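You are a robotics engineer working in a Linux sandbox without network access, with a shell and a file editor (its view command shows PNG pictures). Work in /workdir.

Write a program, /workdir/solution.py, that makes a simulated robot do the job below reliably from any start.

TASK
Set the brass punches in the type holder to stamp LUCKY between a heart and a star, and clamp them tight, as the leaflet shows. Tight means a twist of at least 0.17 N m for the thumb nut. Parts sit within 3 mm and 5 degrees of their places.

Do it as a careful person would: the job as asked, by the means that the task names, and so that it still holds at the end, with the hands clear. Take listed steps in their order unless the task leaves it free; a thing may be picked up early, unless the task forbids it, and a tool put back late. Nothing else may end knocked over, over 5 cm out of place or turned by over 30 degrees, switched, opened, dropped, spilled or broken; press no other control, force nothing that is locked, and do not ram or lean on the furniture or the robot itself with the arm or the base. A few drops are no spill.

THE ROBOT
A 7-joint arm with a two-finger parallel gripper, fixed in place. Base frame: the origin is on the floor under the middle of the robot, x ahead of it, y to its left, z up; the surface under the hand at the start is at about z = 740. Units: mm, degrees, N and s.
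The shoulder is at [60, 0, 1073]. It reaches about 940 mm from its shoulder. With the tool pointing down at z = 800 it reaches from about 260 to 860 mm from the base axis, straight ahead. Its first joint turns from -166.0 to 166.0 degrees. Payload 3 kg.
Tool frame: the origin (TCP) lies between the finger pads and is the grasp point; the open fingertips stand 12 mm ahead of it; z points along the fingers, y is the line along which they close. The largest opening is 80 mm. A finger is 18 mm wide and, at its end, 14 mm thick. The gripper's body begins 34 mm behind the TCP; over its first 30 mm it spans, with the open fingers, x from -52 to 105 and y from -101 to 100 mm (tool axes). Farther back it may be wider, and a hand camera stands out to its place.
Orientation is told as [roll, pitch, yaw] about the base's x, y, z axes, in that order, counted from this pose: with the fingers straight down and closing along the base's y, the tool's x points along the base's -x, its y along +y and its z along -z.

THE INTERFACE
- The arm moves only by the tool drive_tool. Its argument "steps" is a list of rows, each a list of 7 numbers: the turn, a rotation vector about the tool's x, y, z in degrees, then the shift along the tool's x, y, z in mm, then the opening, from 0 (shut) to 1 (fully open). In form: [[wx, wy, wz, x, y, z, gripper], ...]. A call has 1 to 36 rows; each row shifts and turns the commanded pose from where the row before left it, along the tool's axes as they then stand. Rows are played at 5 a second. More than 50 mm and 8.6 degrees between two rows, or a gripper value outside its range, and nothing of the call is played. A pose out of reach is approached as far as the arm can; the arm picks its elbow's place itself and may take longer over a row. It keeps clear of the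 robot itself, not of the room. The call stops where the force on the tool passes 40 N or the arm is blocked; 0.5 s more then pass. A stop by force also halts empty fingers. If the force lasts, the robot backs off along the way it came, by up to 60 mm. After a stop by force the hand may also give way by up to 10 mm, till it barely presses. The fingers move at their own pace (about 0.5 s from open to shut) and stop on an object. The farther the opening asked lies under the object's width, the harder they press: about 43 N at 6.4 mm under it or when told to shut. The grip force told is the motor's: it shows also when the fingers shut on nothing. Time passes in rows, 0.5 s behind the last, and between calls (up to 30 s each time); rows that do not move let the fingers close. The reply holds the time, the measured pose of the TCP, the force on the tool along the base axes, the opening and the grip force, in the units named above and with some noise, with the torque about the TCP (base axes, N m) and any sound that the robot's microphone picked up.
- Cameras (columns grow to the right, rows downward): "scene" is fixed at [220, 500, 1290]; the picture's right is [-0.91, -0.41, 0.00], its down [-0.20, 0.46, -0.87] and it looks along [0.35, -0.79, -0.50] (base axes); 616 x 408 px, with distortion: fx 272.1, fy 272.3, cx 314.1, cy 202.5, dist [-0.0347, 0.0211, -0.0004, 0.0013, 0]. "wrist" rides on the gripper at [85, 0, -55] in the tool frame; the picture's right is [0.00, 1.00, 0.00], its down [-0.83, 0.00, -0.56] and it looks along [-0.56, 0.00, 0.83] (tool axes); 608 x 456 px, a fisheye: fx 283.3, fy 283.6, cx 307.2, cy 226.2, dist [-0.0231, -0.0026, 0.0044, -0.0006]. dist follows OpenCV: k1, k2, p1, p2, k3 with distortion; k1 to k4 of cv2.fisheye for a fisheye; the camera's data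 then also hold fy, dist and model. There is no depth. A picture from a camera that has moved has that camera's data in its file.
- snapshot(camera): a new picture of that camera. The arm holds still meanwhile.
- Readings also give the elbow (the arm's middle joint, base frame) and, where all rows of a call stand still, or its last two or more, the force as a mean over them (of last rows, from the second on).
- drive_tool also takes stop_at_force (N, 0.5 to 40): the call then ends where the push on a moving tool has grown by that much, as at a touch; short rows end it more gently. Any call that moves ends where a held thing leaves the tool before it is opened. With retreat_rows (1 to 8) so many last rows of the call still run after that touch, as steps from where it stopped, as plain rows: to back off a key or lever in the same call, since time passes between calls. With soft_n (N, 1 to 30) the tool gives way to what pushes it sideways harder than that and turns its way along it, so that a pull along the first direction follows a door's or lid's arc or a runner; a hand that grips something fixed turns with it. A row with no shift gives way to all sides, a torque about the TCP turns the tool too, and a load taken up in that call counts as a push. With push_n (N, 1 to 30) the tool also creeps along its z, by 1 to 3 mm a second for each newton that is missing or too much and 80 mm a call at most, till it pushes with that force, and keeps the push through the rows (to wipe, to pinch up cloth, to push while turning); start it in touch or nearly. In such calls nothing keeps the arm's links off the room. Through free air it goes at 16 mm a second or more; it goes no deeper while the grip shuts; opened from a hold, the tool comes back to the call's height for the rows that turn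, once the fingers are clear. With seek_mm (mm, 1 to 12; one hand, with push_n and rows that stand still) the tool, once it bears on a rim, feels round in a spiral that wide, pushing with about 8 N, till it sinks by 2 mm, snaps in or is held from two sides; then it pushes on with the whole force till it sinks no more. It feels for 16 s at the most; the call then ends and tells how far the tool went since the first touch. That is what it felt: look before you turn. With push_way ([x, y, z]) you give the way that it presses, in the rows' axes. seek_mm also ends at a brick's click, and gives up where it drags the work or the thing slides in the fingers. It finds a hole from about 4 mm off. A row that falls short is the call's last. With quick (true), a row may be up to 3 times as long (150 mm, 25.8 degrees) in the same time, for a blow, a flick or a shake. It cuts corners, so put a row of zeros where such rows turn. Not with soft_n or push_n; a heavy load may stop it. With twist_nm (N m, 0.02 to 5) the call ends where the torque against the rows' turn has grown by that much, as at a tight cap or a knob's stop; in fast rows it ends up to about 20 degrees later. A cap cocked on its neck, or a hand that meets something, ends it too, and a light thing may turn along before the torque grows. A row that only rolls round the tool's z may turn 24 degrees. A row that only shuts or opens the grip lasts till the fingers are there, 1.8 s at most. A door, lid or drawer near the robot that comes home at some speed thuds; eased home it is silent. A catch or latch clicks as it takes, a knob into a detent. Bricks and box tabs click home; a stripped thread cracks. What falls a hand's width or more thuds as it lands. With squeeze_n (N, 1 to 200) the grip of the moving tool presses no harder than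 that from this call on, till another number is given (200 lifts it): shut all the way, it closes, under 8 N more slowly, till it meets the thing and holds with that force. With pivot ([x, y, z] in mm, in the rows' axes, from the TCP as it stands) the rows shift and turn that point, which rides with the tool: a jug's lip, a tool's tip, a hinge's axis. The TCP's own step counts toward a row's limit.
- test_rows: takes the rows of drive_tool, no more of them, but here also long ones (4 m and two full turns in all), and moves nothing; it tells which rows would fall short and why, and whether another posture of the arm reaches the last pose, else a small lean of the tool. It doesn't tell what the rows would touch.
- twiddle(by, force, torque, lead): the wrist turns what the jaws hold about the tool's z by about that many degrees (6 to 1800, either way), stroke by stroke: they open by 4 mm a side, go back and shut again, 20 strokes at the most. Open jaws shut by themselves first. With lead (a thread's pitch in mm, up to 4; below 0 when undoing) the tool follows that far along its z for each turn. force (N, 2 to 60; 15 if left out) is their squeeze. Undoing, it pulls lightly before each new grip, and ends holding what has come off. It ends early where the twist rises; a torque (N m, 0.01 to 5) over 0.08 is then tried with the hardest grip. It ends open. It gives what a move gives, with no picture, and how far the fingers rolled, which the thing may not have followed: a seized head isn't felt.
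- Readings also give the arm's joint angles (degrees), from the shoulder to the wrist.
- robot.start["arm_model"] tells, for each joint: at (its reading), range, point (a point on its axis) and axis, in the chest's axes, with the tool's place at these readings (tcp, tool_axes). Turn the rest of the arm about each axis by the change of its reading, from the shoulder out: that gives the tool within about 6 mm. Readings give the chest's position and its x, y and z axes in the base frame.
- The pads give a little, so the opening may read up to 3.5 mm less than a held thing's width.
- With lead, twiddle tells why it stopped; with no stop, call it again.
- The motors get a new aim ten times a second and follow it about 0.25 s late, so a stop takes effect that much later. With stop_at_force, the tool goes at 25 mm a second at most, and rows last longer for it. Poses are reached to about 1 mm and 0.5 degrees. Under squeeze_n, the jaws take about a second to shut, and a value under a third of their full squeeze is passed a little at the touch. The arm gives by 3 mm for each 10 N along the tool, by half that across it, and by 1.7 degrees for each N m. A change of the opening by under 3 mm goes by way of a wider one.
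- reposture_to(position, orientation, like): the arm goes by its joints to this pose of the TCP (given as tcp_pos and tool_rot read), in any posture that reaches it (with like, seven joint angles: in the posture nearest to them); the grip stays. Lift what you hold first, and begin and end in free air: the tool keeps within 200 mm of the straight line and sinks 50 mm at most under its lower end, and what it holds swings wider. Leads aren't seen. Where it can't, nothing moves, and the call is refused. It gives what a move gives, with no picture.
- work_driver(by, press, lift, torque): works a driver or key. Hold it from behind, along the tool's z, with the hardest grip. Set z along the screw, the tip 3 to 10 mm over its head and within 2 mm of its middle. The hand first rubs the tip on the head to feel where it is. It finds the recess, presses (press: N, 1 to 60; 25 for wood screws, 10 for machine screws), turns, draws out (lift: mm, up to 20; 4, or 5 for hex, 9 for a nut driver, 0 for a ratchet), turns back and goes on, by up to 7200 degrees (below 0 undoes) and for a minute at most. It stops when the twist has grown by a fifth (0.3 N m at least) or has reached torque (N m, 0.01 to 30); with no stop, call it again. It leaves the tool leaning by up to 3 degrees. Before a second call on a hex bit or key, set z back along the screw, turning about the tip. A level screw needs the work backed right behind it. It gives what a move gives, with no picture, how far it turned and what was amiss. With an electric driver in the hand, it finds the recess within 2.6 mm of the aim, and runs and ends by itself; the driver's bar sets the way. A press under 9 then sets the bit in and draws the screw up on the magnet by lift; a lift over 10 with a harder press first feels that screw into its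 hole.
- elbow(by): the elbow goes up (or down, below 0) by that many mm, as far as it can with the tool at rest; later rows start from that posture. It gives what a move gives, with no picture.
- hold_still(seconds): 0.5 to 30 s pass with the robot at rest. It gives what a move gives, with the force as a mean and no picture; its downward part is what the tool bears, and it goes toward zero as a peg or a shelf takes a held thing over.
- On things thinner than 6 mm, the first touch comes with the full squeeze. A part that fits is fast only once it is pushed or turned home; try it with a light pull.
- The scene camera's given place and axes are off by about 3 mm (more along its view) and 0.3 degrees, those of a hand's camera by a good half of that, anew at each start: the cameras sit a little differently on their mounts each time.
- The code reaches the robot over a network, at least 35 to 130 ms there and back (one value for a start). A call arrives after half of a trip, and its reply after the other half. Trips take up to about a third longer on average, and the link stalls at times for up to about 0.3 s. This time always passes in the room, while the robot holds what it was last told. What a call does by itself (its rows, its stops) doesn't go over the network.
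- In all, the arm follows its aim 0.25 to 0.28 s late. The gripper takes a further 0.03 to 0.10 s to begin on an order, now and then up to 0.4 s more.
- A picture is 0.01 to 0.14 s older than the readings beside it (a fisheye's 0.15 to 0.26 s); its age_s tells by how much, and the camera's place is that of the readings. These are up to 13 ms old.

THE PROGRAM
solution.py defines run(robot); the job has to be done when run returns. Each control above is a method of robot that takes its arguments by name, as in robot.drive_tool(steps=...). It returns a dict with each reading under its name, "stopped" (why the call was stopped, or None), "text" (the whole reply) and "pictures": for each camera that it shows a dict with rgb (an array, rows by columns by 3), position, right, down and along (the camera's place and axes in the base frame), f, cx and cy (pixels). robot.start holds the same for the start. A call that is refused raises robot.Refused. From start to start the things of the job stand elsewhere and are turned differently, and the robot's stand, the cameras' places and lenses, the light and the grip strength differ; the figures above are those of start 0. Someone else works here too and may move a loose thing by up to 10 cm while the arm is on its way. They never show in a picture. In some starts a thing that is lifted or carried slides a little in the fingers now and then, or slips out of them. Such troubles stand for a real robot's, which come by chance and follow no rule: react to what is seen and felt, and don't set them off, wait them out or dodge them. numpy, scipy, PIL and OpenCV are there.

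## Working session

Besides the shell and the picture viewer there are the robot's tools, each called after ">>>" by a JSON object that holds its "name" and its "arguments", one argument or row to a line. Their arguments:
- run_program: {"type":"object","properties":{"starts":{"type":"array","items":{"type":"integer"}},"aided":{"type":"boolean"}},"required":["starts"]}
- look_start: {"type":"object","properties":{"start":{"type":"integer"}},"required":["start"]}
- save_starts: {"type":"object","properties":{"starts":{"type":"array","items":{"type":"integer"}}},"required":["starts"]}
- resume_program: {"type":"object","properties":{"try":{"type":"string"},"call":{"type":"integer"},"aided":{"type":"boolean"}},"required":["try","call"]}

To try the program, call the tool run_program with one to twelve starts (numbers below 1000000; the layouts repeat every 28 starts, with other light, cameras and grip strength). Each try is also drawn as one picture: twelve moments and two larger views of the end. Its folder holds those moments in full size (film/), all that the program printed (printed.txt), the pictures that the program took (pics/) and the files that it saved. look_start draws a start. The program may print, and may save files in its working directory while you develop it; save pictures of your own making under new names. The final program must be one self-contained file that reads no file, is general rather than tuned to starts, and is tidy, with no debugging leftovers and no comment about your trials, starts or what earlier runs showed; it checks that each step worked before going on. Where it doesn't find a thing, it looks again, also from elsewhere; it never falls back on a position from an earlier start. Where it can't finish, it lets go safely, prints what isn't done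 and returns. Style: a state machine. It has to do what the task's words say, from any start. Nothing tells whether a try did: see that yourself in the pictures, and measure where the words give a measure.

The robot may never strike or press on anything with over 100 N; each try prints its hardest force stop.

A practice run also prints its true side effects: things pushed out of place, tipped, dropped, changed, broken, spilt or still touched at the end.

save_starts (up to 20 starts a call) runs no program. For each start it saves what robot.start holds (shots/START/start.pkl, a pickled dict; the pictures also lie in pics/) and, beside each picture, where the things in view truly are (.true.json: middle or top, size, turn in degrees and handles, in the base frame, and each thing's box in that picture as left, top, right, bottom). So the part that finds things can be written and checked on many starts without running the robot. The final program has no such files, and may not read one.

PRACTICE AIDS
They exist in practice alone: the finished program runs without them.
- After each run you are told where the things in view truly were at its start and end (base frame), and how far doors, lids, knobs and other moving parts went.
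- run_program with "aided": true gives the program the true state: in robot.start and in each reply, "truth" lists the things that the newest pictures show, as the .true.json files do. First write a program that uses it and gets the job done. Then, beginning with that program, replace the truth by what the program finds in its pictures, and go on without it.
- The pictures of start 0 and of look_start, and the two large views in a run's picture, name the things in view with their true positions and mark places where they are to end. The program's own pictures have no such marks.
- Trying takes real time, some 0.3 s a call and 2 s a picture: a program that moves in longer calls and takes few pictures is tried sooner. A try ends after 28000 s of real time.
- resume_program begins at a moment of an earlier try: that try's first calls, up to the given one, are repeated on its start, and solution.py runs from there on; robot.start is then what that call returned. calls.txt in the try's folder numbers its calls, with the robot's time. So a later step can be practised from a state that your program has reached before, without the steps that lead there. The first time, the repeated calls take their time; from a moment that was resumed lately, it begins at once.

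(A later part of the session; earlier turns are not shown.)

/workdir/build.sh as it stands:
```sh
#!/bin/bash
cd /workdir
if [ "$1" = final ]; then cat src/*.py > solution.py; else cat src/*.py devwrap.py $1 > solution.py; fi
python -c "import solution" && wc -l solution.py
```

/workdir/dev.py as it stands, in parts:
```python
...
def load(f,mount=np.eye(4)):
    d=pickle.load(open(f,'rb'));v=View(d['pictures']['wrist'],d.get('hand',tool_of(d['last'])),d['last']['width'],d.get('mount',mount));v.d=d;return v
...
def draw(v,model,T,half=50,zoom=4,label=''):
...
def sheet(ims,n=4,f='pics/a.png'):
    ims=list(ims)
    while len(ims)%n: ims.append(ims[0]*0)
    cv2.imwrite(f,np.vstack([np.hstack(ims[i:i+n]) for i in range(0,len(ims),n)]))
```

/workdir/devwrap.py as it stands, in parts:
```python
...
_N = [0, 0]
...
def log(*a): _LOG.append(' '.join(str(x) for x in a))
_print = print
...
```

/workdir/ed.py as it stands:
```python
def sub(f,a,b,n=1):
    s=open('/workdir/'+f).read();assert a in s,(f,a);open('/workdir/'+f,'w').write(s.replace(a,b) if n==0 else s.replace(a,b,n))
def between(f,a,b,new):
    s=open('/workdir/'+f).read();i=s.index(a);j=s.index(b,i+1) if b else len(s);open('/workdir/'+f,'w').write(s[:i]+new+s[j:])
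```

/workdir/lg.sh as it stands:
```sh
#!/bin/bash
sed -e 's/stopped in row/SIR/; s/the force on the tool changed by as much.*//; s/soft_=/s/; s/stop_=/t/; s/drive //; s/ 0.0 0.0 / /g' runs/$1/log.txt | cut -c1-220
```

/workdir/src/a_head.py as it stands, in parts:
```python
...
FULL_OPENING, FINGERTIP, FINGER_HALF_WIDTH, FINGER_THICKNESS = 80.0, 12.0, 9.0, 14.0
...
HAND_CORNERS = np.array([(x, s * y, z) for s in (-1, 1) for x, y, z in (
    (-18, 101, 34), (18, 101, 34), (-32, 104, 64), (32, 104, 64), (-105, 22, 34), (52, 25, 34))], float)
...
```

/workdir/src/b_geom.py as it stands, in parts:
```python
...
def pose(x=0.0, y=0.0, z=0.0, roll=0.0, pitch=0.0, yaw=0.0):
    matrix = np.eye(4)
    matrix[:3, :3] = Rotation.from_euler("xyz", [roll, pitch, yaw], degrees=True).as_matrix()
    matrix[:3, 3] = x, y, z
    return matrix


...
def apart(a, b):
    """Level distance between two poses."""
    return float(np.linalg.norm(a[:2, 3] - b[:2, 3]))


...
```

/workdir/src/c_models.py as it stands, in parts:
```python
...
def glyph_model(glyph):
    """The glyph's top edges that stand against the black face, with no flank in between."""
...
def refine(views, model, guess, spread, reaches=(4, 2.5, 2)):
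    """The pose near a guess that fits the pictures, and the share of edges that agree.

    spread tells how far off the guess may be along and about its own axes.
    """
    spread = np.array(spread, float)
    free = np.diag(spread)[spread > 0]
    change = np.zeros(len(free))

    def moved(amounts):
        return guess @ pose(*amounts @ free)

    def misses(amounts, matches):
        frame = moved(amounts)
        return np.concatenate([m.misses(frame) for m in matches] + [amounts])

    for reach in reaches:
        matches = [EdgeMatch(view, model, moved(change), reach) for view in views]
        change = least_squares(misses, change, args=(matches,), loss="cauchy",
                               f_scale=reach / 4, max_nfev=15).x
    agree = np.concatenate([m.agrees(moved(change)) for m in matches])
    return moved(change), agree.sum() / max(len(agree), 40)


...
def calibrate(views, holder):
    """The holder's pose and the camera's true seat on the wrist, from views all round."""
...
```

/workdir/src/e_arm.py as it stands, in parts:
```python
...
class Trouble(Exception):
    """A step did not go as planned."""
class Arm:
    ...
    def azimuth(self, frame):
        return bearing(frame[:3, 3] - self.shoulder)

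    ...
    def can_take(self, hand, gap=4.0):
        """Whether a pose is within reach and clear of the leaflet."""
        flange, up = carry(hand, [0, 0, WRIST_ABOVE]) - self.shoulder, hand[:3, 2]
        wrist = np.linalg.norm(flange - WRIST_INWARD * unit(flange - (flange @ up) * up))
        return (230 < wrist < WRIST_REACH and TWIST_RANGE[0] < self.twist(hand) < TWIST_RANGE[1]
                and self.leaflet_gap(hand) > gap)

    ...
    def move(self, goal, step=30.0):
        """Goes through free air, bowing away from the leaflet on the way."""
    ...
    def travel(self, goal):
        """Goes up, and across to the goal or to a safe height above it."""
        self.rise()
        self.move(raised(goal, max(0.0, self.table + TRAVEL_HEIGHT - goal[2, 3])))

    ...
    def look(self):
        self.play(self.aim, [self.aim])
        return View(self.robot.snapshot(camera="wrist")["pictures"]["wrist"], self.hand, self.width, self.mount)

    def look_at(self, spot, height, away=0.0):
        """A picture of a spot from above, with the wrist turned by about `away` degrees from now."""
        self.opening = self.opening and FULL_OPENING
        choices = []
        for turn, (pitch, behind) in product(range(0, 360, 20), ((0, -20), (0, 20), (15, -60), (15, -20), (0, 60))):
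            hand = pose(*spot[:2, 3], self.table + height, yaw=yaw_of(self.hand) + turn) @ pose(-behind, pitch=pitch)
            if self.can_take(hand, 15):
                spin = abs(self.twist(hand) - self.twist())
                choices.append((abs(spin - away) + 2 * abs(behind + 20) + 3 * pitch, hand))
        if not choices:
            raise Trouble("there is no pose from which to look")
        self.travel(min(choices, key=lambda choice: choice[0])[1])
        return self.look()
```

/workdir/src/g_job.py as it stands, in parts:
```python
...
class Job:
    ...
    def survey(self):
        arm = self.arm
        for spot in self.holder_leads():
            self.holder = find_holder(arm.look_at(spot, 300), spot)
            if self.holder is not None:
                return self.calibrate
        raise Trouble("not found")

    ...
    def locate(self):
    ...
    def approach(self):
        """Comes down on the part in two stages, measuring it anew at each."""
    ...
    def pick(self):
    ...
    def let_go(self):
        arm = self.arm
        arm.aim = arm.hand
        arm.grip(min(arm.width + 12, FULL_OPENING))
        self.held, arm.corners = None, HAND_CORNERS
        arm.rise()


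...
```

>>> {"name": "run_program", "arguments": {
  "starts": [1,5,6,9,10,11,12,13],
  "aided": true
}}

```text
start 1: the program ran to its end; ended at 424 s after 282 calls; force stops 0; side effects: none; picture: runs/013_start1/film.png
truly, at the start (base frame, mm): star punch middle [738.0, 160.0, 756.0], turned 101.0 degrees; letter y punch middle [730.0, 63.0, 756.0], turned 99.0 degrees; letter k punch middle [657.0, 209.0, 756.0], turned -84.0 degrees; letter c punch middle [736.0, 13.0, 756.0], turned -174.0 degrees; letter u punch middle [674.0, 57.0, 756.0], turned 6.0 degrees; letter l punch middle [713.0, 215.0, 756.0], turned 96.0 degrees; heart punch middle [667.0, 122.0, 756.0], turned -57.0 degrees; keeper plate middle [735.0, -164.0, 754.0], turned -96.0 degrees; thumb nut middle [642.0, -363.0, 747.0], turned 131.0 degrees; thumb nut middle [476.0, -184.0, 747.0], turned -154.0 degrees; letter v punch middle [663.0, 158.0, 756.0], turned 96.0 degrees; type holder middle [570.0, -10.0, 756.0], turned -90.0 degrees; type tray middle [697.0, 111.0, 745.0], turned -84.0 degrees; letter t punch middle [724.0, 114.0, 756.0], turned 6.0 degrees; red snap stone middle [695.0, 490.0, 752.0], turned -90.0 degrees
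truly, at the end (base frame, mm): star punch middle [570.0, 39.0, 760.0], turned -90.0 degrees; letter y punch middle [570.0, 23.0, 760.0], turned -90.0 degrees; letter k punch middle [570.0, 7.0, 760.0], turned -90.0 degrees; letter c punch middle [570.0, -9.0, 760.0], turned -90.0 degrees; letter u punch middle [570.0, -25.0, 760.0], turned -90.0 degrees; letter l punch middle [570.0, -41.0, 760.0], turned -90.0 degrees; heart punch middle [570.0, -58.0, 760.0], turned -90.0 degrees; keeper plate middle [735.0, -164.0, 754.0], turned -96.0 degrees; thumb nut middle [642.0, -363.0, 747.0], turned 131.0 degrees; thumb nut middle [476.0, -184.0, 747.0], turned -154.0 degrees; type holder middle [570.0, -9.0, 756.0], turned -90.0 degrees; letter j punch middle [680.0, 6.0, 756.0], turned -89.0 degrees; keeper rest middle [735.0, -164.0, 746.0], turned -96.0 degrees; type tray middle [697.0, 111.0, 745.0], turned -84.0 degrees; letter t punch middle [724.0, 114.0, 756.0], turned 6.0 degrees; letter v punch middle [663.0, 158.0, 756.0], turned 96.0 degrees
[call 231 pic 53] heart, verify: it doesn't sit in its place
[call 238 pic 55] heart, approach: it is no longer where it was
[call 245 pic 57] heart, approach: it is no longer where it was
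[call 252 pic 59] heart, approach: it is no longer where it was
[call 259 pic 61] heart, approach: it is no longer where it was
[call 266 pic 63] heart, approach: it is no longer where it was
[call 273 pic 65] heart, approach: it is no longer where it was
[call 280 pic 67] heart, approach: it is no longer where it was
[call 282 pic 67] Not done: heart, keeper, left nut, right nut
clock 424.2

start 5: the program ran to its end; ended at 715 s after 377 calls; force stops 0; side effects: none; picture: runs/013_start5/film.png
truly, at the start (base frame, mm): star punch middle [432.0, 650.0, 756.0], turned -48.0 degrees; letter y punch middle [508.0, 581.0, 756.0], turned 141.0 degrees; letter k punch middle [357.0, 642.0, 756.0], turned -42.0 degrees; letter c punch middle [550.0, 560.0, 756.0], turned 161.0 degrees; letter u punch middle [472.0, 514.0, 756.0], turned -54.0 degrees; letter l punch middle [394.0, 684.0, 756.0], turned 138.0 degrees; heart punch middle [433.0, 574.0, 756.0], turned -38.0 degrees; keeper plate middle [722.0, 348.0, 754.0], turned -14.0 degrees; thumb nut middle [481.0, 301.0, 747.0], turned -105.0 degrees; thumb nut middle [587.0, 401.0, 747.0], turned 40.0 degrees; type holder middle [445.0, 431.0, 756.0], turned -45.0 degrees
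truly, at the end (base frame, mm): star punch middle [411.0, 466.0, 760.0], turned -45.0 degrees; letter y punch middle [422.0, 455.0, 760.0], turned -45.0 degrees; letter k punch middle [419.0, 519.0, 757.0], turned -44.0 degrees; letter c punch middle [550.0, 560.0, 756.0], turned 161.0 degrees; letter u punch middle [472.0, 514.0, 756.0], turned -54.0 degrees; letter l punch middle [394.0, 684.0, 756.0], turned 138.0 degrees; heart punch middle [433.0, 574.0, 756.0], turned -38.0 degrees; keeper plate middle [722.0, 348.0, 754.0], turned -14.0 degrees; thumb nut middle [481.0, 301.0, 747.0], turned -105.0 degrees; thumb nut middle [587.0, 401.0, 747.0], turned 40.0 degrees; letter j punch middle [509.0, 506.0, 756.0], turned -47.0 degrees; type holder middle [445.0, 431.0, 756.0], turned -45.0 degrees; letter t punch middle [470.0, 616.0, 756.0], turned 48.0 degrees; type tray middle [452.0, 595.0, 745.0], turned -42.0 degrees; letter v punch middle [395.0, 608.0, 756.0], turned 138.0 degrees; leaflet middle [705.0, 647.0, 873.0], turned -50.0 degrees
[call 101 pic 27] K, set_punch: the fingers are empty
[call 138 pic 39] K, locate: not found
[call 175 pic 51] K, locate: not found
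[call 215 pic 64] K, locate: not found
[call 255 pic 77] K, locate: not found
[call 295 pic 90] K, locate: not found
[call 335 pic 103] K, locate: not found
[call 375 pic 116] K, locate: not found
[call 377 pic 116] Not done: K, C, U, L, heart, keeper, left nut, right nut
clock 715.4

start 6: the program ran to its end; ended at 594 s after 317 calls; force stops 0; side effects: none; picture: runs/013_start6/film.png
truly, at the start (base frame, mm): star punch middle [396.0, 704.0, 756.0], turned -54.0 degrees; letter y punch middle [464.0, 628.0, 756.0], turned 135.0 degrees; letter k punch middle [320.0, 704.0, 756.0], turned -48.0 degrees; letter c punch middle [511.0, 603.0, 756.0], turned 25.0 degrees; letter u punch middle [427.0, 604.0, 756.0], turned 77.0 degrees; letter l punch middle [361.0, 741.0, 756.0], turned 132.0 degrees; heart punch middle [388.0, 628.0, 756.0], turned -44.0 degrees; keeper plate middle [627.0, 450.0, 754.0], turned -36.0 degrees; thumb nut middle [546.0, 338.0, 747.0], turned 159.0 degrees; thumb nut middle [530.0, 454.0, 747.0], turned -43.0 degrees; type holder middle [410.0, 467.0, 756.0], turned -45.0 degrees
truly, at the end (base frame, mm): star punch middle [376.0, 502.0, 760.0], turned -45.0 degrees; letter y punch middle [340.0, 384.0, 748.0], turned -88.0 degrees; letter k punch middle [387.0, 490.0, 760.0], turned 135.0 degrees; letter c punch middle [511.0, 603.0, 756.0], turned 25.0 degrees; letter u punch middle [457.0, 604.0, 756.0], turned 75.0 degrees; letter l punch middle [361.0, 741.0, 756.0], turned 132.0 degrees; heart punch middle [388.0, 628.0, 756.0], turned -44.0 degrees; keeper plate middle [627.0, 450.0, 754.0], turned -36.0 degrees; thumb nut middle [546.0, 338.0, 747.0], turned 159.0 degrees; thumb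 nut middle [530.0, 454.0, 747.0], turned -43.0 degrees; letter j punch middle [457.0, 553.0, 756.0], turned -53.0 degrees; type holder middle [410.0, 467.0, 756.0], turned -45.0 degrees; keeper rest middle [627.0, 450.0, 746.0], turned -36.0 degrees; letter t punch middle [430.0, 666.0, 756.0], turned 42.0 degrees; type tray middle [409.0, 647.0, 745.0], turned -48.0 degrees; letter v punch middle [354.0, 666.0, 756.0], turned 132.0 degrees
[call 68 pic 19] Y, set_punch: the fingers are empty
[call 105 pic 24] Y, set_punch: it doesn't go in
[call 128 pic 29] Y, set_punch: the fingers are empty
[call 168 pic 42] Y, locate: not found
[call 202 pic 53] Y, locate: not found
[call 236 pic 64] Y, locate: not found
[call 270 pic 75] Y, locate: not found
[call 315 pic 84] Y, verify: it doesn't sit in its place
[call 317 pic 84] Not done: Y, K, C, U, L, heart, keeper, left nut, right nut
clock 593.5

start 9: the program ran to its end; ended at 578 s after 416 calls; force stops 0; side effects: none; picture: runs/013_start9/film.png
truly, at the start (base frame, mm): star punch middle [765.0, 366.0, 756.0], turned -95.0 degrees; letter y punch middle [749.0, 273.0, 756.0], turned -164.0 degrees; letter k punch middle [709.0, 416.0, 756.0], turned -89.0 degrees; letter c punch middle [767.0, 213.0, 756.0], turned -179.0 degrees; letter u punch middle [711.0, 263.0, 756.0], turned 1.0 degrees; letter l punch middle [765.0, 417.0, 756.0], turned 91.0 degrees; heart punch middle [710.0, 314.0, 756.0], turned -85.0 degrees; keeper plate middle [740.0, -38.0, 754.0], turned -87.0 degrees; thumb nut middle [653.0, 101.0, 747.0], turned 66.0 degrees; thumb nut middle [562.0, -1.0, 747.0], turned -13.0 degrees; type holder middle [570.0, 190.0, 756.0], turned -90.0 degrees; keeper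 rest middle [740.0, -38.0, 746.0], turned -87.0 degrees; letter j punch middle [711.0, 212.0, 756.0], turned -94.0 degrees
truly, at the end (base frame, mm): star punch middle [570.0, 239.0, 760.0], turned -90.0 degrees; letter y punch middle [570.0, 223.0, 760.0], turned -90.0 degrees; letter k punch middle [570.0, 207.0, 760.0], turned -90.0 degrees; letter c punch middle [570.0, 191.0, 760.0], turned -90.0 degrees; letter u punch middle [570.0, 175.0, 760.0], turned -90.0 degrees; letter l punch middle [570.0, 159.0, 760.0], turned -90.0 degrees; heart punch middle [570.0, 143.0, 760.0], turned -90.0 degrees; keeper plate middle [740.0, -38.0, 754.0], turned -87.0 degrees; thumb nut middle [653.0, 101.0, 747.0], turned 66.0 degrees; thumb nut middle [562.0, -1.0, 747.0], turned -13.0 degrees; type holder middle [570.0, 190.0, 756.0], turned -90.0 degrees; letter j punch middle [711.0, 212.0, 756.0], turned -94.0 degrees; type tray middle [738.0, 314.0, 745.0], turned -89.0 degrees; letter t punch middle [766.0, 315.0, 756.0], turned 1.0 degrees; letter v punch middle [709.0, 365.0, 756.0], turned 91.0 degrees; leaflet middle [919.0, 190.0, 873.0], turned -90.0 degrees
[call 232 pic 52] heart, verify: it doesn't sit in its place
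[call 258 pic 58] heart, verify: it doesn't sit in its place
[call 284 pic 64] heart, verify: it doesn't sit in its place
[call 310 pic 70] heart, verify: it doesn't sit in its place
[call 336 pic 76] heart, verify: it doesn't sit in its place
[call 362 pic 82] heart, verify: it doesn't sit in its place
[call 388 pic 88] heart, verify: it doesn't sit in its place
[call 414 pic 94] heart, verify: it doesn't sit in its place
[call 416 pic 94] Not done: heart, keeper, left nut, right nut
clock 578.1

start 10: the program ran to its end; ended at 762 s after 414 calls; force stops 0; side effects: none; picture: runs/013_start10/film.png
truly, at the start (base frame, mm): star punch middle [339.0, 748.0, 756.0], turned -46.0 degrees; letter y punch middle [417.0, 682.0, 756.0], turned 143.0 degrees; letter k punch middle [264.0, 738.0, 756.0], turned -40.0 degrees; letter c punch middle [456.0, 650.0, 756.0], turned -130.0 degrees; letter u punch middle [381.0, 639.0, 756.0], turned 50.0 degrees; letter l punch middle [300.0, 781.0, 756.0], turned 140.0 degrees; heart punch middle [333.0, 654.0, 756.0], turned 67.0 degrees; keeper plate middle [670.0, 478.0, 754.0], turned -44.0 degrees; thumb nut middle [510.0, 574.0, 747.0], turned 29.0 degrees; thumb nut middle [616.0, 436.0, 747.0], turned 107.0 degrees; type holder middle [375.0, 502.0, 756.0], turned -45.0 degrees; letter j punch middle [421.0, 607.0, 756.0], turned -45.0 degrees; letter v punch middle [303.0, 705.0, 756.0], turned 140.0 degrees; type tray middle [360.0, 694.0, 745.0], turned -40.0 degrees; letter t punch middle [378.0, 715.0, 756.0], turned 50.0 degrees
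truly, at the end (base frame, mm): star punch middle [340.0, 537.0, 760.0], turned -45.0 degrees; letter y punch middle [351.0, 526.0, 760.0], turned -45.0 degrees; letter k punch middle [363.0, 514.0, 760.0], turned -45.0 degrees; letter c punch middle [374.0, 503.0, 760.0], turned -45.0 degrees; letter u punch middle [386.0, 492.0, 760.0], turned -45.0 degrees; letter l punch middle [329.0, 760.0, 756.0], turned 155.0 degrees; heart punch middle [333.0, 654.0, 756.0], turned 67.0 degrees; keeper plate middle [670.0, 478.0, 754.0], turned -44.0 degrees; thumb nut middle [510.0, 574.0, 747.0], turned 29.0 degrees; thumb nut middle [616.0, 436.0, 747.0], turned 107.0 degrees; type holder middle [375.0, 502.0, 756.0], turned -45.0 degrees; letter j punch middle [421.0, 607.0, 756.0], turned -45.0 degrees; type tray middle [360.0, 694.0, 745.0], turned -40.0 degrees; letter t punch middle [378.0, 715.0, 756.0], turned 50.0 degrees; letter v punch middle [301.0, 702.0, 756.0], turned 137.0 degrees; leaflet middle [572.0, 786.0, 873.0], turned -45.0 degrees
[call 180 pic 43] L, set_punch: the fingers are empty
[call 214 pic 54] L, locate: not found
[call 248 pic 65] L, locate: not found
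[call 282 pic 76] L, locate: not found
[call 316 pic 87] L, locate: not found
[call 347 pic 97] L, locate: not found
[call 378 pic 107] L, locate: not found
[call 412 pic 118] L, locate: not found
[call 414 pic 118] Not done: L, heart, keeper, left nut, right nut
clock 762.1

start 11: the program ran to its end; ended at 552 s after 412 calls; force stops 0; side effects: none; picture: runs/013_start11/film.png
truly, at the start (base frame, mm): star punch middle [736.0, 189.0, 756.0], turned -100.0 degrees; letter y punch middle [719.0, 86.0, 756.0], turned -12.0 degrees; letter k punch middle [684.0, 244.0, 756.0], turned -94.0 degrees; letter c punch middle [725.0, 37.0, 756.0], turned 176.0 degrees; letter u punch middle [673.0, 92.0, 756.0], turned -4.0 degrees; letter l punch middle [740.0, 240.0, 756.0], turned 86.0 degrees; heart punch middle [661.0, 149.0, 756.0], turned 117.0 degrees; keeper plate middle [651.0, -169.0, 754.0], turned -90.0 degrees; thumb nut middle [491.0, -25.0, 747.0], turned -133.0 degrees; thumb nut middle [636.0, -42.0, 747.0], turned -88.0 degrees
truly, at the end (base frame, mm): star punch middle [570.0, 89.0, 760.0], turned -90.0 degrees; letter y punch middle [570.0, 73.0, 760.0], turned -90.0 degrees; letter k punch middle [570.0, 57.0, 760.0], turned -90.0 degrees; letter c punch middle [570.0, 41.0, 760.0], turned -90.0 degrees; letter u punch middle [570.0, 25.0, 760.0], turned -90.0 degrees; letter l punch middle [570.0, 9.0, 760.0], turned -90.0 degrees; heart punch middle [570.0, -7.0, 760.0], turned -91.0 degrees; keeper plate middle [651.0, -169.0, 754.0], turned -90.0 degrees; thumb nut middle [491.0, -25.0, 747.0], turned -133.0 degrees; thumb nut middle [636.0, -42.0, 747.0], turned -88.0 degrees; letter j punch middle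 [669.0, 41.0, 756.0], turned -99.0 degrees; type holder middle [570.0, 41.0, 756.0], turned -90.0 degrees; letter t punch middle [733.0, 139.0, 756.0], turned -4.0 degrees; type tray middle [705.0, 141.0, 745.0], turned -94.0 degrees; letter v punch middle [680.0, 193.0, 756.0], turned 86.0 degrees; keeper rest middle [651.0, -169.0, 746.0], turned -90.0 degrees
[call 223 pic 53] heart, verify: it doesn't sit in its place
[call 253 pic 59] heart, verify: it doesn't sit in its place
[call 283 pic 65] heart, verify: it doesn't sit in its place
[call 321 pic 71] heart, verify: it doesn't sit in its place
[call 347 pic 77] heart, verify: it doesn't sit in its place
[call 357 pic 80] heart, approach: it is no longer where it was
[call 384 pic 86] heart, verify: it doesn't sit in its place
[call 410 pic 92] heart, verify: it doesn't sit in its place
[call 412 pic 92] Not done: heart, keeper, left nut, right nut
clock 551.8

start 12: the program ran to its end; ended at 448 s after 299 calls; force stops 0; side effects: none; picture: runs/013_start12/film.png
truly, at the start (base frame, mm): star punch middle [453.0, 703.0, 756.0], turned -44.0 degrees; letter y punch middle [534.0, 641.0, 756.0], turned 145.0 degrees; letter k punch middle [379.0, 690.0, 756.0], turned -38.0 degrees; letter c punch middle [574.0, 609.0, 756.0], turned -128.0 degrees; letter u punch middle [499.0, 596.0, 756.0], turned 52.0 degrees; letter l punch middle [427.0, 746.0, 756.0], turned 25.0 degrees; heart punch middle [459.0, 628.0, 756.0], turned -34.0 degrees; keeper plate middle [734.0, 411.0, 754.0], turned -63.0 degrees; thumb nut middle [576.0, 343.0, 747.0], turned -64.0 degrees; thumb nut middle [614.0, 510.0, 747.0], turned -58.0 degrees; type holder middle [445.0, 502.0, 756.0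], turned -45.0 degrees; letter v punch middle [419.0, 659.0, 756.0], turned 142.0 degrees
truly, at the end (base frame, mm): star punch middle [411.0, 537.0, 760.0], turned -45.0 degrees; letter y punch middle [422.0, 526.0, 760.0], turned -45.0 degrees; letter k punch middle [433.0, 514.0, 760.0], turned -45.0 degrees; letter c punch middle [445.0, 503.0, 760.0], turned -45.0 degrees; letter u punch middle [456.0, 492.0, 760.0], turned -45.0 degrees; letter l punch middle [468.0, 480.0, 760.0], turned -45.0 degrees; heart punch middle [479.0, 469.0, 760.0], turned -45.0 degrees; keeper plate middle [734.0, 411.0, 754.0], turned -63.0 degrees; thumb nut middle [576.0, 343.0, 747.0], turned -64.0 degrees; thumb nut middle [614.0, 510.0, 747.0], turned -58.0 degrees; letter j punch middle [540.0, 565.0, 756.0], turned -43.0 degrees; type holder middle [445.0, 502.0, 756.0], turned -45.0 degrees; type tray middle [476.0, 650.0, 745.0], turned -38.0 degrees; letter t punch middle [493.0, 672.0, 756.0], turned 52.0 degrees; letter v punch middle [419.0, 659.0, 756.0], turned 142.0 degrees; leaflet middle [666.0, 764.0, 873.0], turned -49.0 degrees
[call 232 pic 53] heart, verify: it doesn't sit in its place
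[call 239 pic 55] heart, approach: it is no longer where it was
[call 249 pic 58] heart, approach: it is no longer where it was
[call 257 pic 60] heart, approach: it is no longer where it was
[call 267 pic 63] heart, approach: it is no longer where it was
[call 275 pic 65] heart, approach: it is no longer where it was
[call 285 pic 68] heart, approach: it is no longer where it was
[call 296 pic 71] heart, approach: it is no longer where it was
[call 299 pic 71] Not done: heart, keeper, left nut, right nut
clock 447.9

start 13: the program ran to its end; ended at 539 s after 408 calls; force stops 0; side effects: none; picture: runs/013_start13/film.png
truly, at the start (base frame, mm): star punch middle [384.0, 710.0, 756.0], turned -48.0 degrees; letter y punch middle [459.0, 641.0, 756.0], turned 141.0 degrees; letter k punch middle [308.0, 727.0, 756.0], turned 59.0 degrees; letter c punch middle [497.0, 606.0, 756.0], turned -132.0 degrees; letter u punch middle [420.0, 624.0, 756.0], turned -39.0 degrees; letter l punch middle [347.0, 744.0, 756.0], turned 138.0 degrees; heart punch middle [384.0, 634.0, 756.0], turned -38.0 degrees; keeper plate middle [572.0, 370.0, 754.0], turned -60.0 degrees; thumb nut middle [519.0, 495.0, 747.0], turned -41.0 degrees; thumb nut middle [648.0, 412.0, 747.0], turned -130.0 degrees; type holder middle [375.0, 502.0, 756.0], turned -45.0 degrees; letter j punch middle [459.0, 565.0, 756.0], turned -47.0 degrees; letter v punch middle [346.0, 668.0, 756.0], turned 138.0 degrees; type tray middle [403.0, 655.0, 745.0], turned -42.0 degrees; letter t punch middle [422.0, 675.0, 756.0], turned 48.0 degrees; keeper rest middle [572.0, 370.0, 746.0], turned -60.0 degrees
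truly, at the end (base frame, mm): star punch middle [340.0, 537.0, 760.0], turned -45.0 degrees; letter y punch middle [352.0, 526.0, 760.0], turned -45.0 degrees; letter k punch middle [363.0, 514.0, 760.0], turned -45.0 degrees; letter c punch middle [374.0, 503.0, 760.0], turned -45.0 degrees; letter u punch middle [386.0, 492.0, 760.0], turned -45.0 degrees; letter l punch middle [397.0, 481.0, 760.0], turned -45.0 degrees; heart punch middle [408.0, 469.0, 760.0], turned -45.0 degrees; keeper plate middle [572.0, 370.0, 754.0], turned -60.0 degrees; thumb nut middle [519.0, 495.0, 747.0], turned -41.0 degrees; thumb nut middle [648.0, 412.0, 747.0], turned -130.0 degrees; letter j punch middle [459.0, 565.0, 756.0], turned -47.0 degrees; type holder middle [375.0, 503.0, 756.0], turned -45.0 degrees; letter t punch middle [422.0, 675.0, 756.0], turned 48.0 degrees; type tray middle [403.0, 655.0, 745.0], turned -42.0 degrees; letter v punch middle [346.0, 668.0, 756.0], turned 138.0 degrees; keeper rest middle [572.0, 370.0, 746.0], turned -60.0 degrees
[call 223 pic 53] heart, verify: it doesn't sit in its place
[call 249 pic 59] heart, verify: it doesn't sit in its place
[call 275 pic 65] heart, verify: it doesn't sit in its place
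[call 301 pic 71] heart, verify: it doesn't sit in its place
[call 327 pic 77] heart, verify: it doesn't sit in its place
[call 353 pic 83] heart, verify: it doesn't sit in its place
[call 380 pic 89] heart, verify: it doesn't sit in its place
[call 406 pic 95] heart, verify: it doesn't sit in its place
[call 408 pic 95] Not done: heart, keeper, left nut, right nut
clock 539.2
```

```bash
cd /workdir; ./lg.sh 013_start9 | grep sits | sed -n 6,8p; for s in 5 6 10; do echo S$s; ./lg.sh 013_start$s | grep -B6 -A9 "fingers are empty" | grep -E "true|inspect|empty|SIR|left" | sed 's/F \[.*\] w/w/' | cut -c1-190; done
cat > t4.py <<'EOF'
exec(open('dev.py').read())
ims=[]
for f in ('5/p28','6/p20','6/p30','10/p44','6/p23','6/p24','6/p28','6/p29'):
    v=load(f'runs/013_start{f}.pkl');p=v.d['part']
    t=[t for t in v.d['truth'] if t['name']==f'letter {p.lower()} punch'][0]
    ims.append(draw(v,glyph_model(p),pose(*t['centre'],yaw=t['yaw'])@pose(z=-11.7),label=f+f" {t['tilt']}"))
sheet(ims)
EOF
python t4.py
```

```text
   sits (0.0s): True [30.9 0.3 8.0 -0.6] fit 0.76
   sits (0.0s): False [46.9 0.3 8.0 0.4] fit 0.63
   sits (0.0s): False [47.5 -0.4 8.0 1.4] fit 0.64
S5
  #100 pic p27 true [-1.8 -0.6 -13.8 -0.1 0.1 -0.5] tilt 0
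   inspect (0.1s): hand in part [0.9 -0.0 25.0 0.1 -0.1 0.1] fit 0.97 None
  #101 150.7 8  -> [-13.8 -0.9 74.5 0.3 0.1 0.1] w 0.3 19.7 SIR 8: the held thing left the tool; the commanded pose is now the measured one
!! K, set_punch: the fingers are empty
  #105 pic p28 true [-81.0 42.8 16.6 1.0] tilt 58
S6
  #67 pic p19 true [-3.8 -0.1 -14.4 -0.1 10.1 -0.3] tilt 0
   inspect (0.0s): hand in part [0.7 0.3 26.3 -0.0 -10.1 -0.3] fit 0.95 None
  #68 104.2 27  -> [-54.0 75.2 75.6 -0.4 0.1 88.2] w 0.0 26.8 SIR 16: the held thing left the tool; the commanded pose is now the measured on
!! Y, set_punch: the fingers are empty
  #72 pic p20 true [-58.9 96.7 15.9 113.0] tilt 0
  #127 pic p29 true [-1.7 -0.9 -13.2 0.2 -0.4 -0.4] tilt 0
   inspect (0.1s): hand in part [1.0 0.4 24.9 -0.2 0.4 0.1] fit 0.98 None
  #128 196.9 25  -> [-22.9 -25.2 73.2 -0.3 0.3 47.1] w 0.0 26.5 SIR 20: the held thing left the tool; the commanded pose is now the measured on
!! Y, set_punch: the fingers are empty
  #132 pic p30 true [9.7 -107.7 7.9 -43.0] tilt 90
S10
  #179 pic p43 true [4.8 -0.2 -15.5 3.9 14.9 -178.8] tilt 0
   inspect (0.1s): hand in part [1.8 0.2 27.8 3.6 14.9 -180.0] fit 0.98 None
  #180 265.2 28  -> [-151.4 91.8 73.8 4.7 1.3 65.7] w 0.1 28.5 SIR 12: the held thing left the tool; the commanded pose is now the measured on
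!! L, set_punch: the fingers are empty
  #184 pic p44 true [-215.8 150.1 15.9 -159.9] tilt 110
```

View /workdir/pics/a.png

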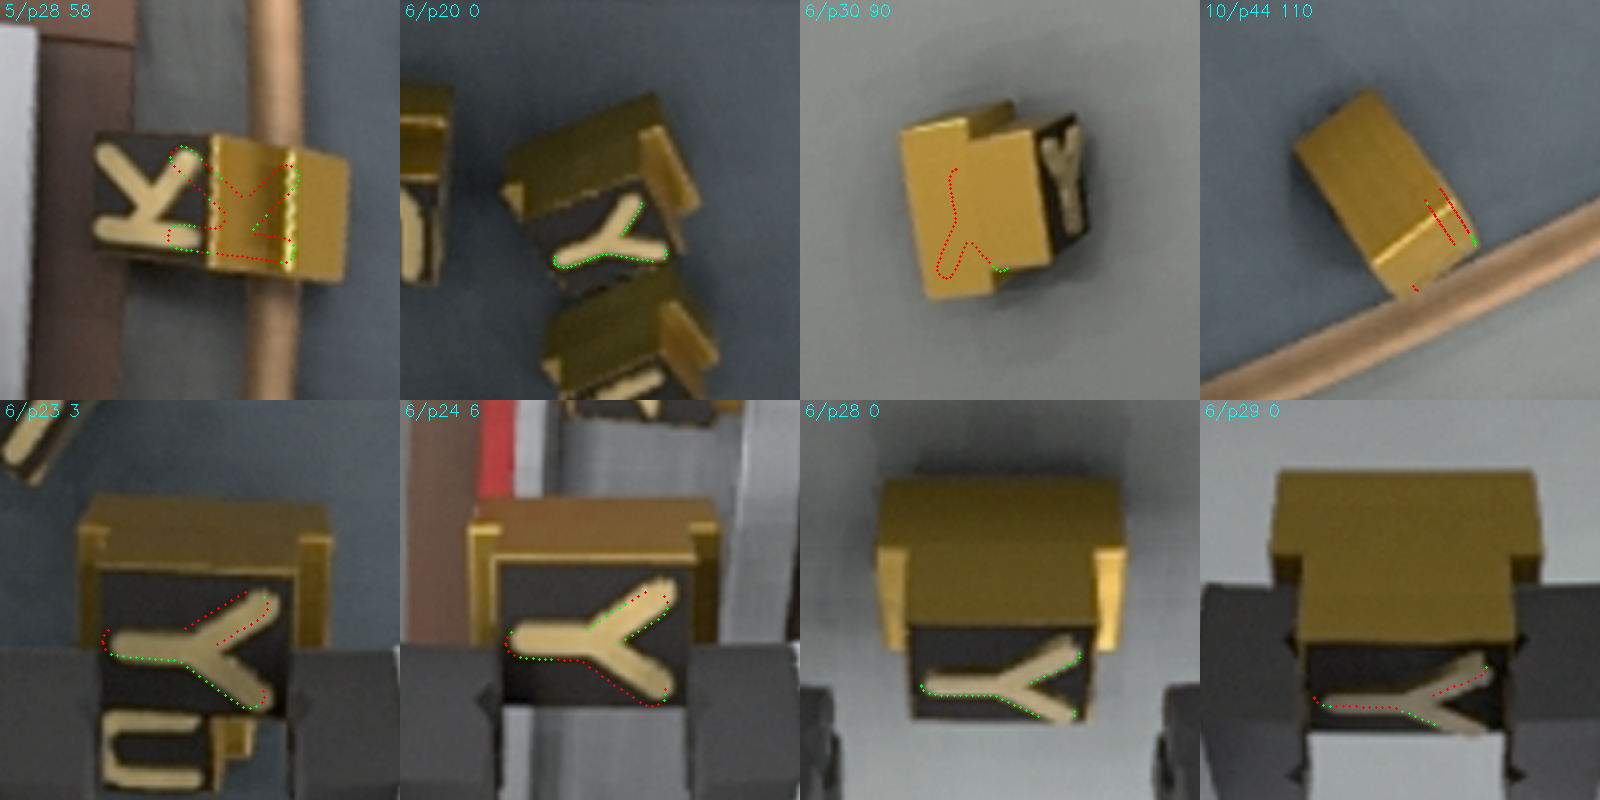

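```bash
cd /workdir && python - <<'EOF'
from ed import *
between('src/e_arm.py','    def look_at',None,'''    def look_at(self, spot, height, twist=None, ahead=-20.0):
        """A picture of a spot from above, if possible with the hand so turned and the spot so far ahead of it."""
        twist = self.twist() if twist is None else twist
        choices = []
        for turn, pitch, shift in product(range(0, 360, 20), (0, 15), (-80, -40, 0, 40, 80)):
            hand = pose(*spot[:2, 3], self.table + height, yaw=self.azimuth(spot) + twist + turn)
            hand = hand @ pose(-ahead - shift, pitch=pitch)
            if ahead + shift + 3 * pitch <= 60 and self.can_take(hand, 15):
                choices.append((abs(self.twist(hand) - twist) + abs(shift) + 2 * pitch, hand))
        if not choices:
            raise Trouble("there is no pose from which to look")
        self.opening = FULL_OPENING
        self.travel(min(choices, key=lambda choice: choice[0])[1])
        return self.look()

''')
sub('src/c_models.py','max(len(agree), 40)','max(len(agree), 15)')
EOF
cat > h2.py <<'EOF'
def HOOK(j):
    a=j.arm;rng=np.random.default_rng(int(abs(a.hand[0,3]*100)))
    j.survey();j.calibrate()
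    _print(j.robot.r.test_rows(steps=[[0,0,0,0,0,100,1],[0,-60,0,0,0,0,1],[0,0,0,-700,0,0,1]]))
    _print(j.robot.r.test_rows(steps=[[0,0,0,0,0,10,1]]))
    for p in ('K','U','heart','C','Y','left nut','right nut','keeper'):
        j.part=p
        try:
            j.locate();j.approach();j.pick()
            at=j.holder@pose(rng.uniform(-120,120),rng.uniform(-30,120),78,yaw=90)@pose(yaw=rng.uniform(-90,180),pitch=rng.uniform(15,42) if p!='keeper' else 0,roll=rng.uniform(-25,25))
            a.travel(at)
            a.opening=60;a.move(pose(*rng.uniform(-30,30,2),10)@at);j.held=None;a.corners=HAND_CORNERS
            key={'keeper':'keeper plate','heart':'heart punch'}.get(p,'thumb nut' if 'nut' in p else f'letter {p.lower()} punch')
            a.look_at(at,200)
            t=min([t for t in j.robot.r.snapshot(camera='wrist')['truth'] if t['name']==key],key=lambda t:apart(pose(*t['centre']),at))
            n=_N[1]+1
            for tw in (-80,40,160): a.look_at(pose(*t['centre']),85,tw,20)
            log('SAMPLE',repr((p,n,t)));_print(p,n,t['tilt'],t['foot_top_z'])
        except Exception as e:
            _print(p,repr(e));j.let_go()
    j.run=lambda:None
EOF
./build.sh h2.py
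```

```text
1329 solution.py
```

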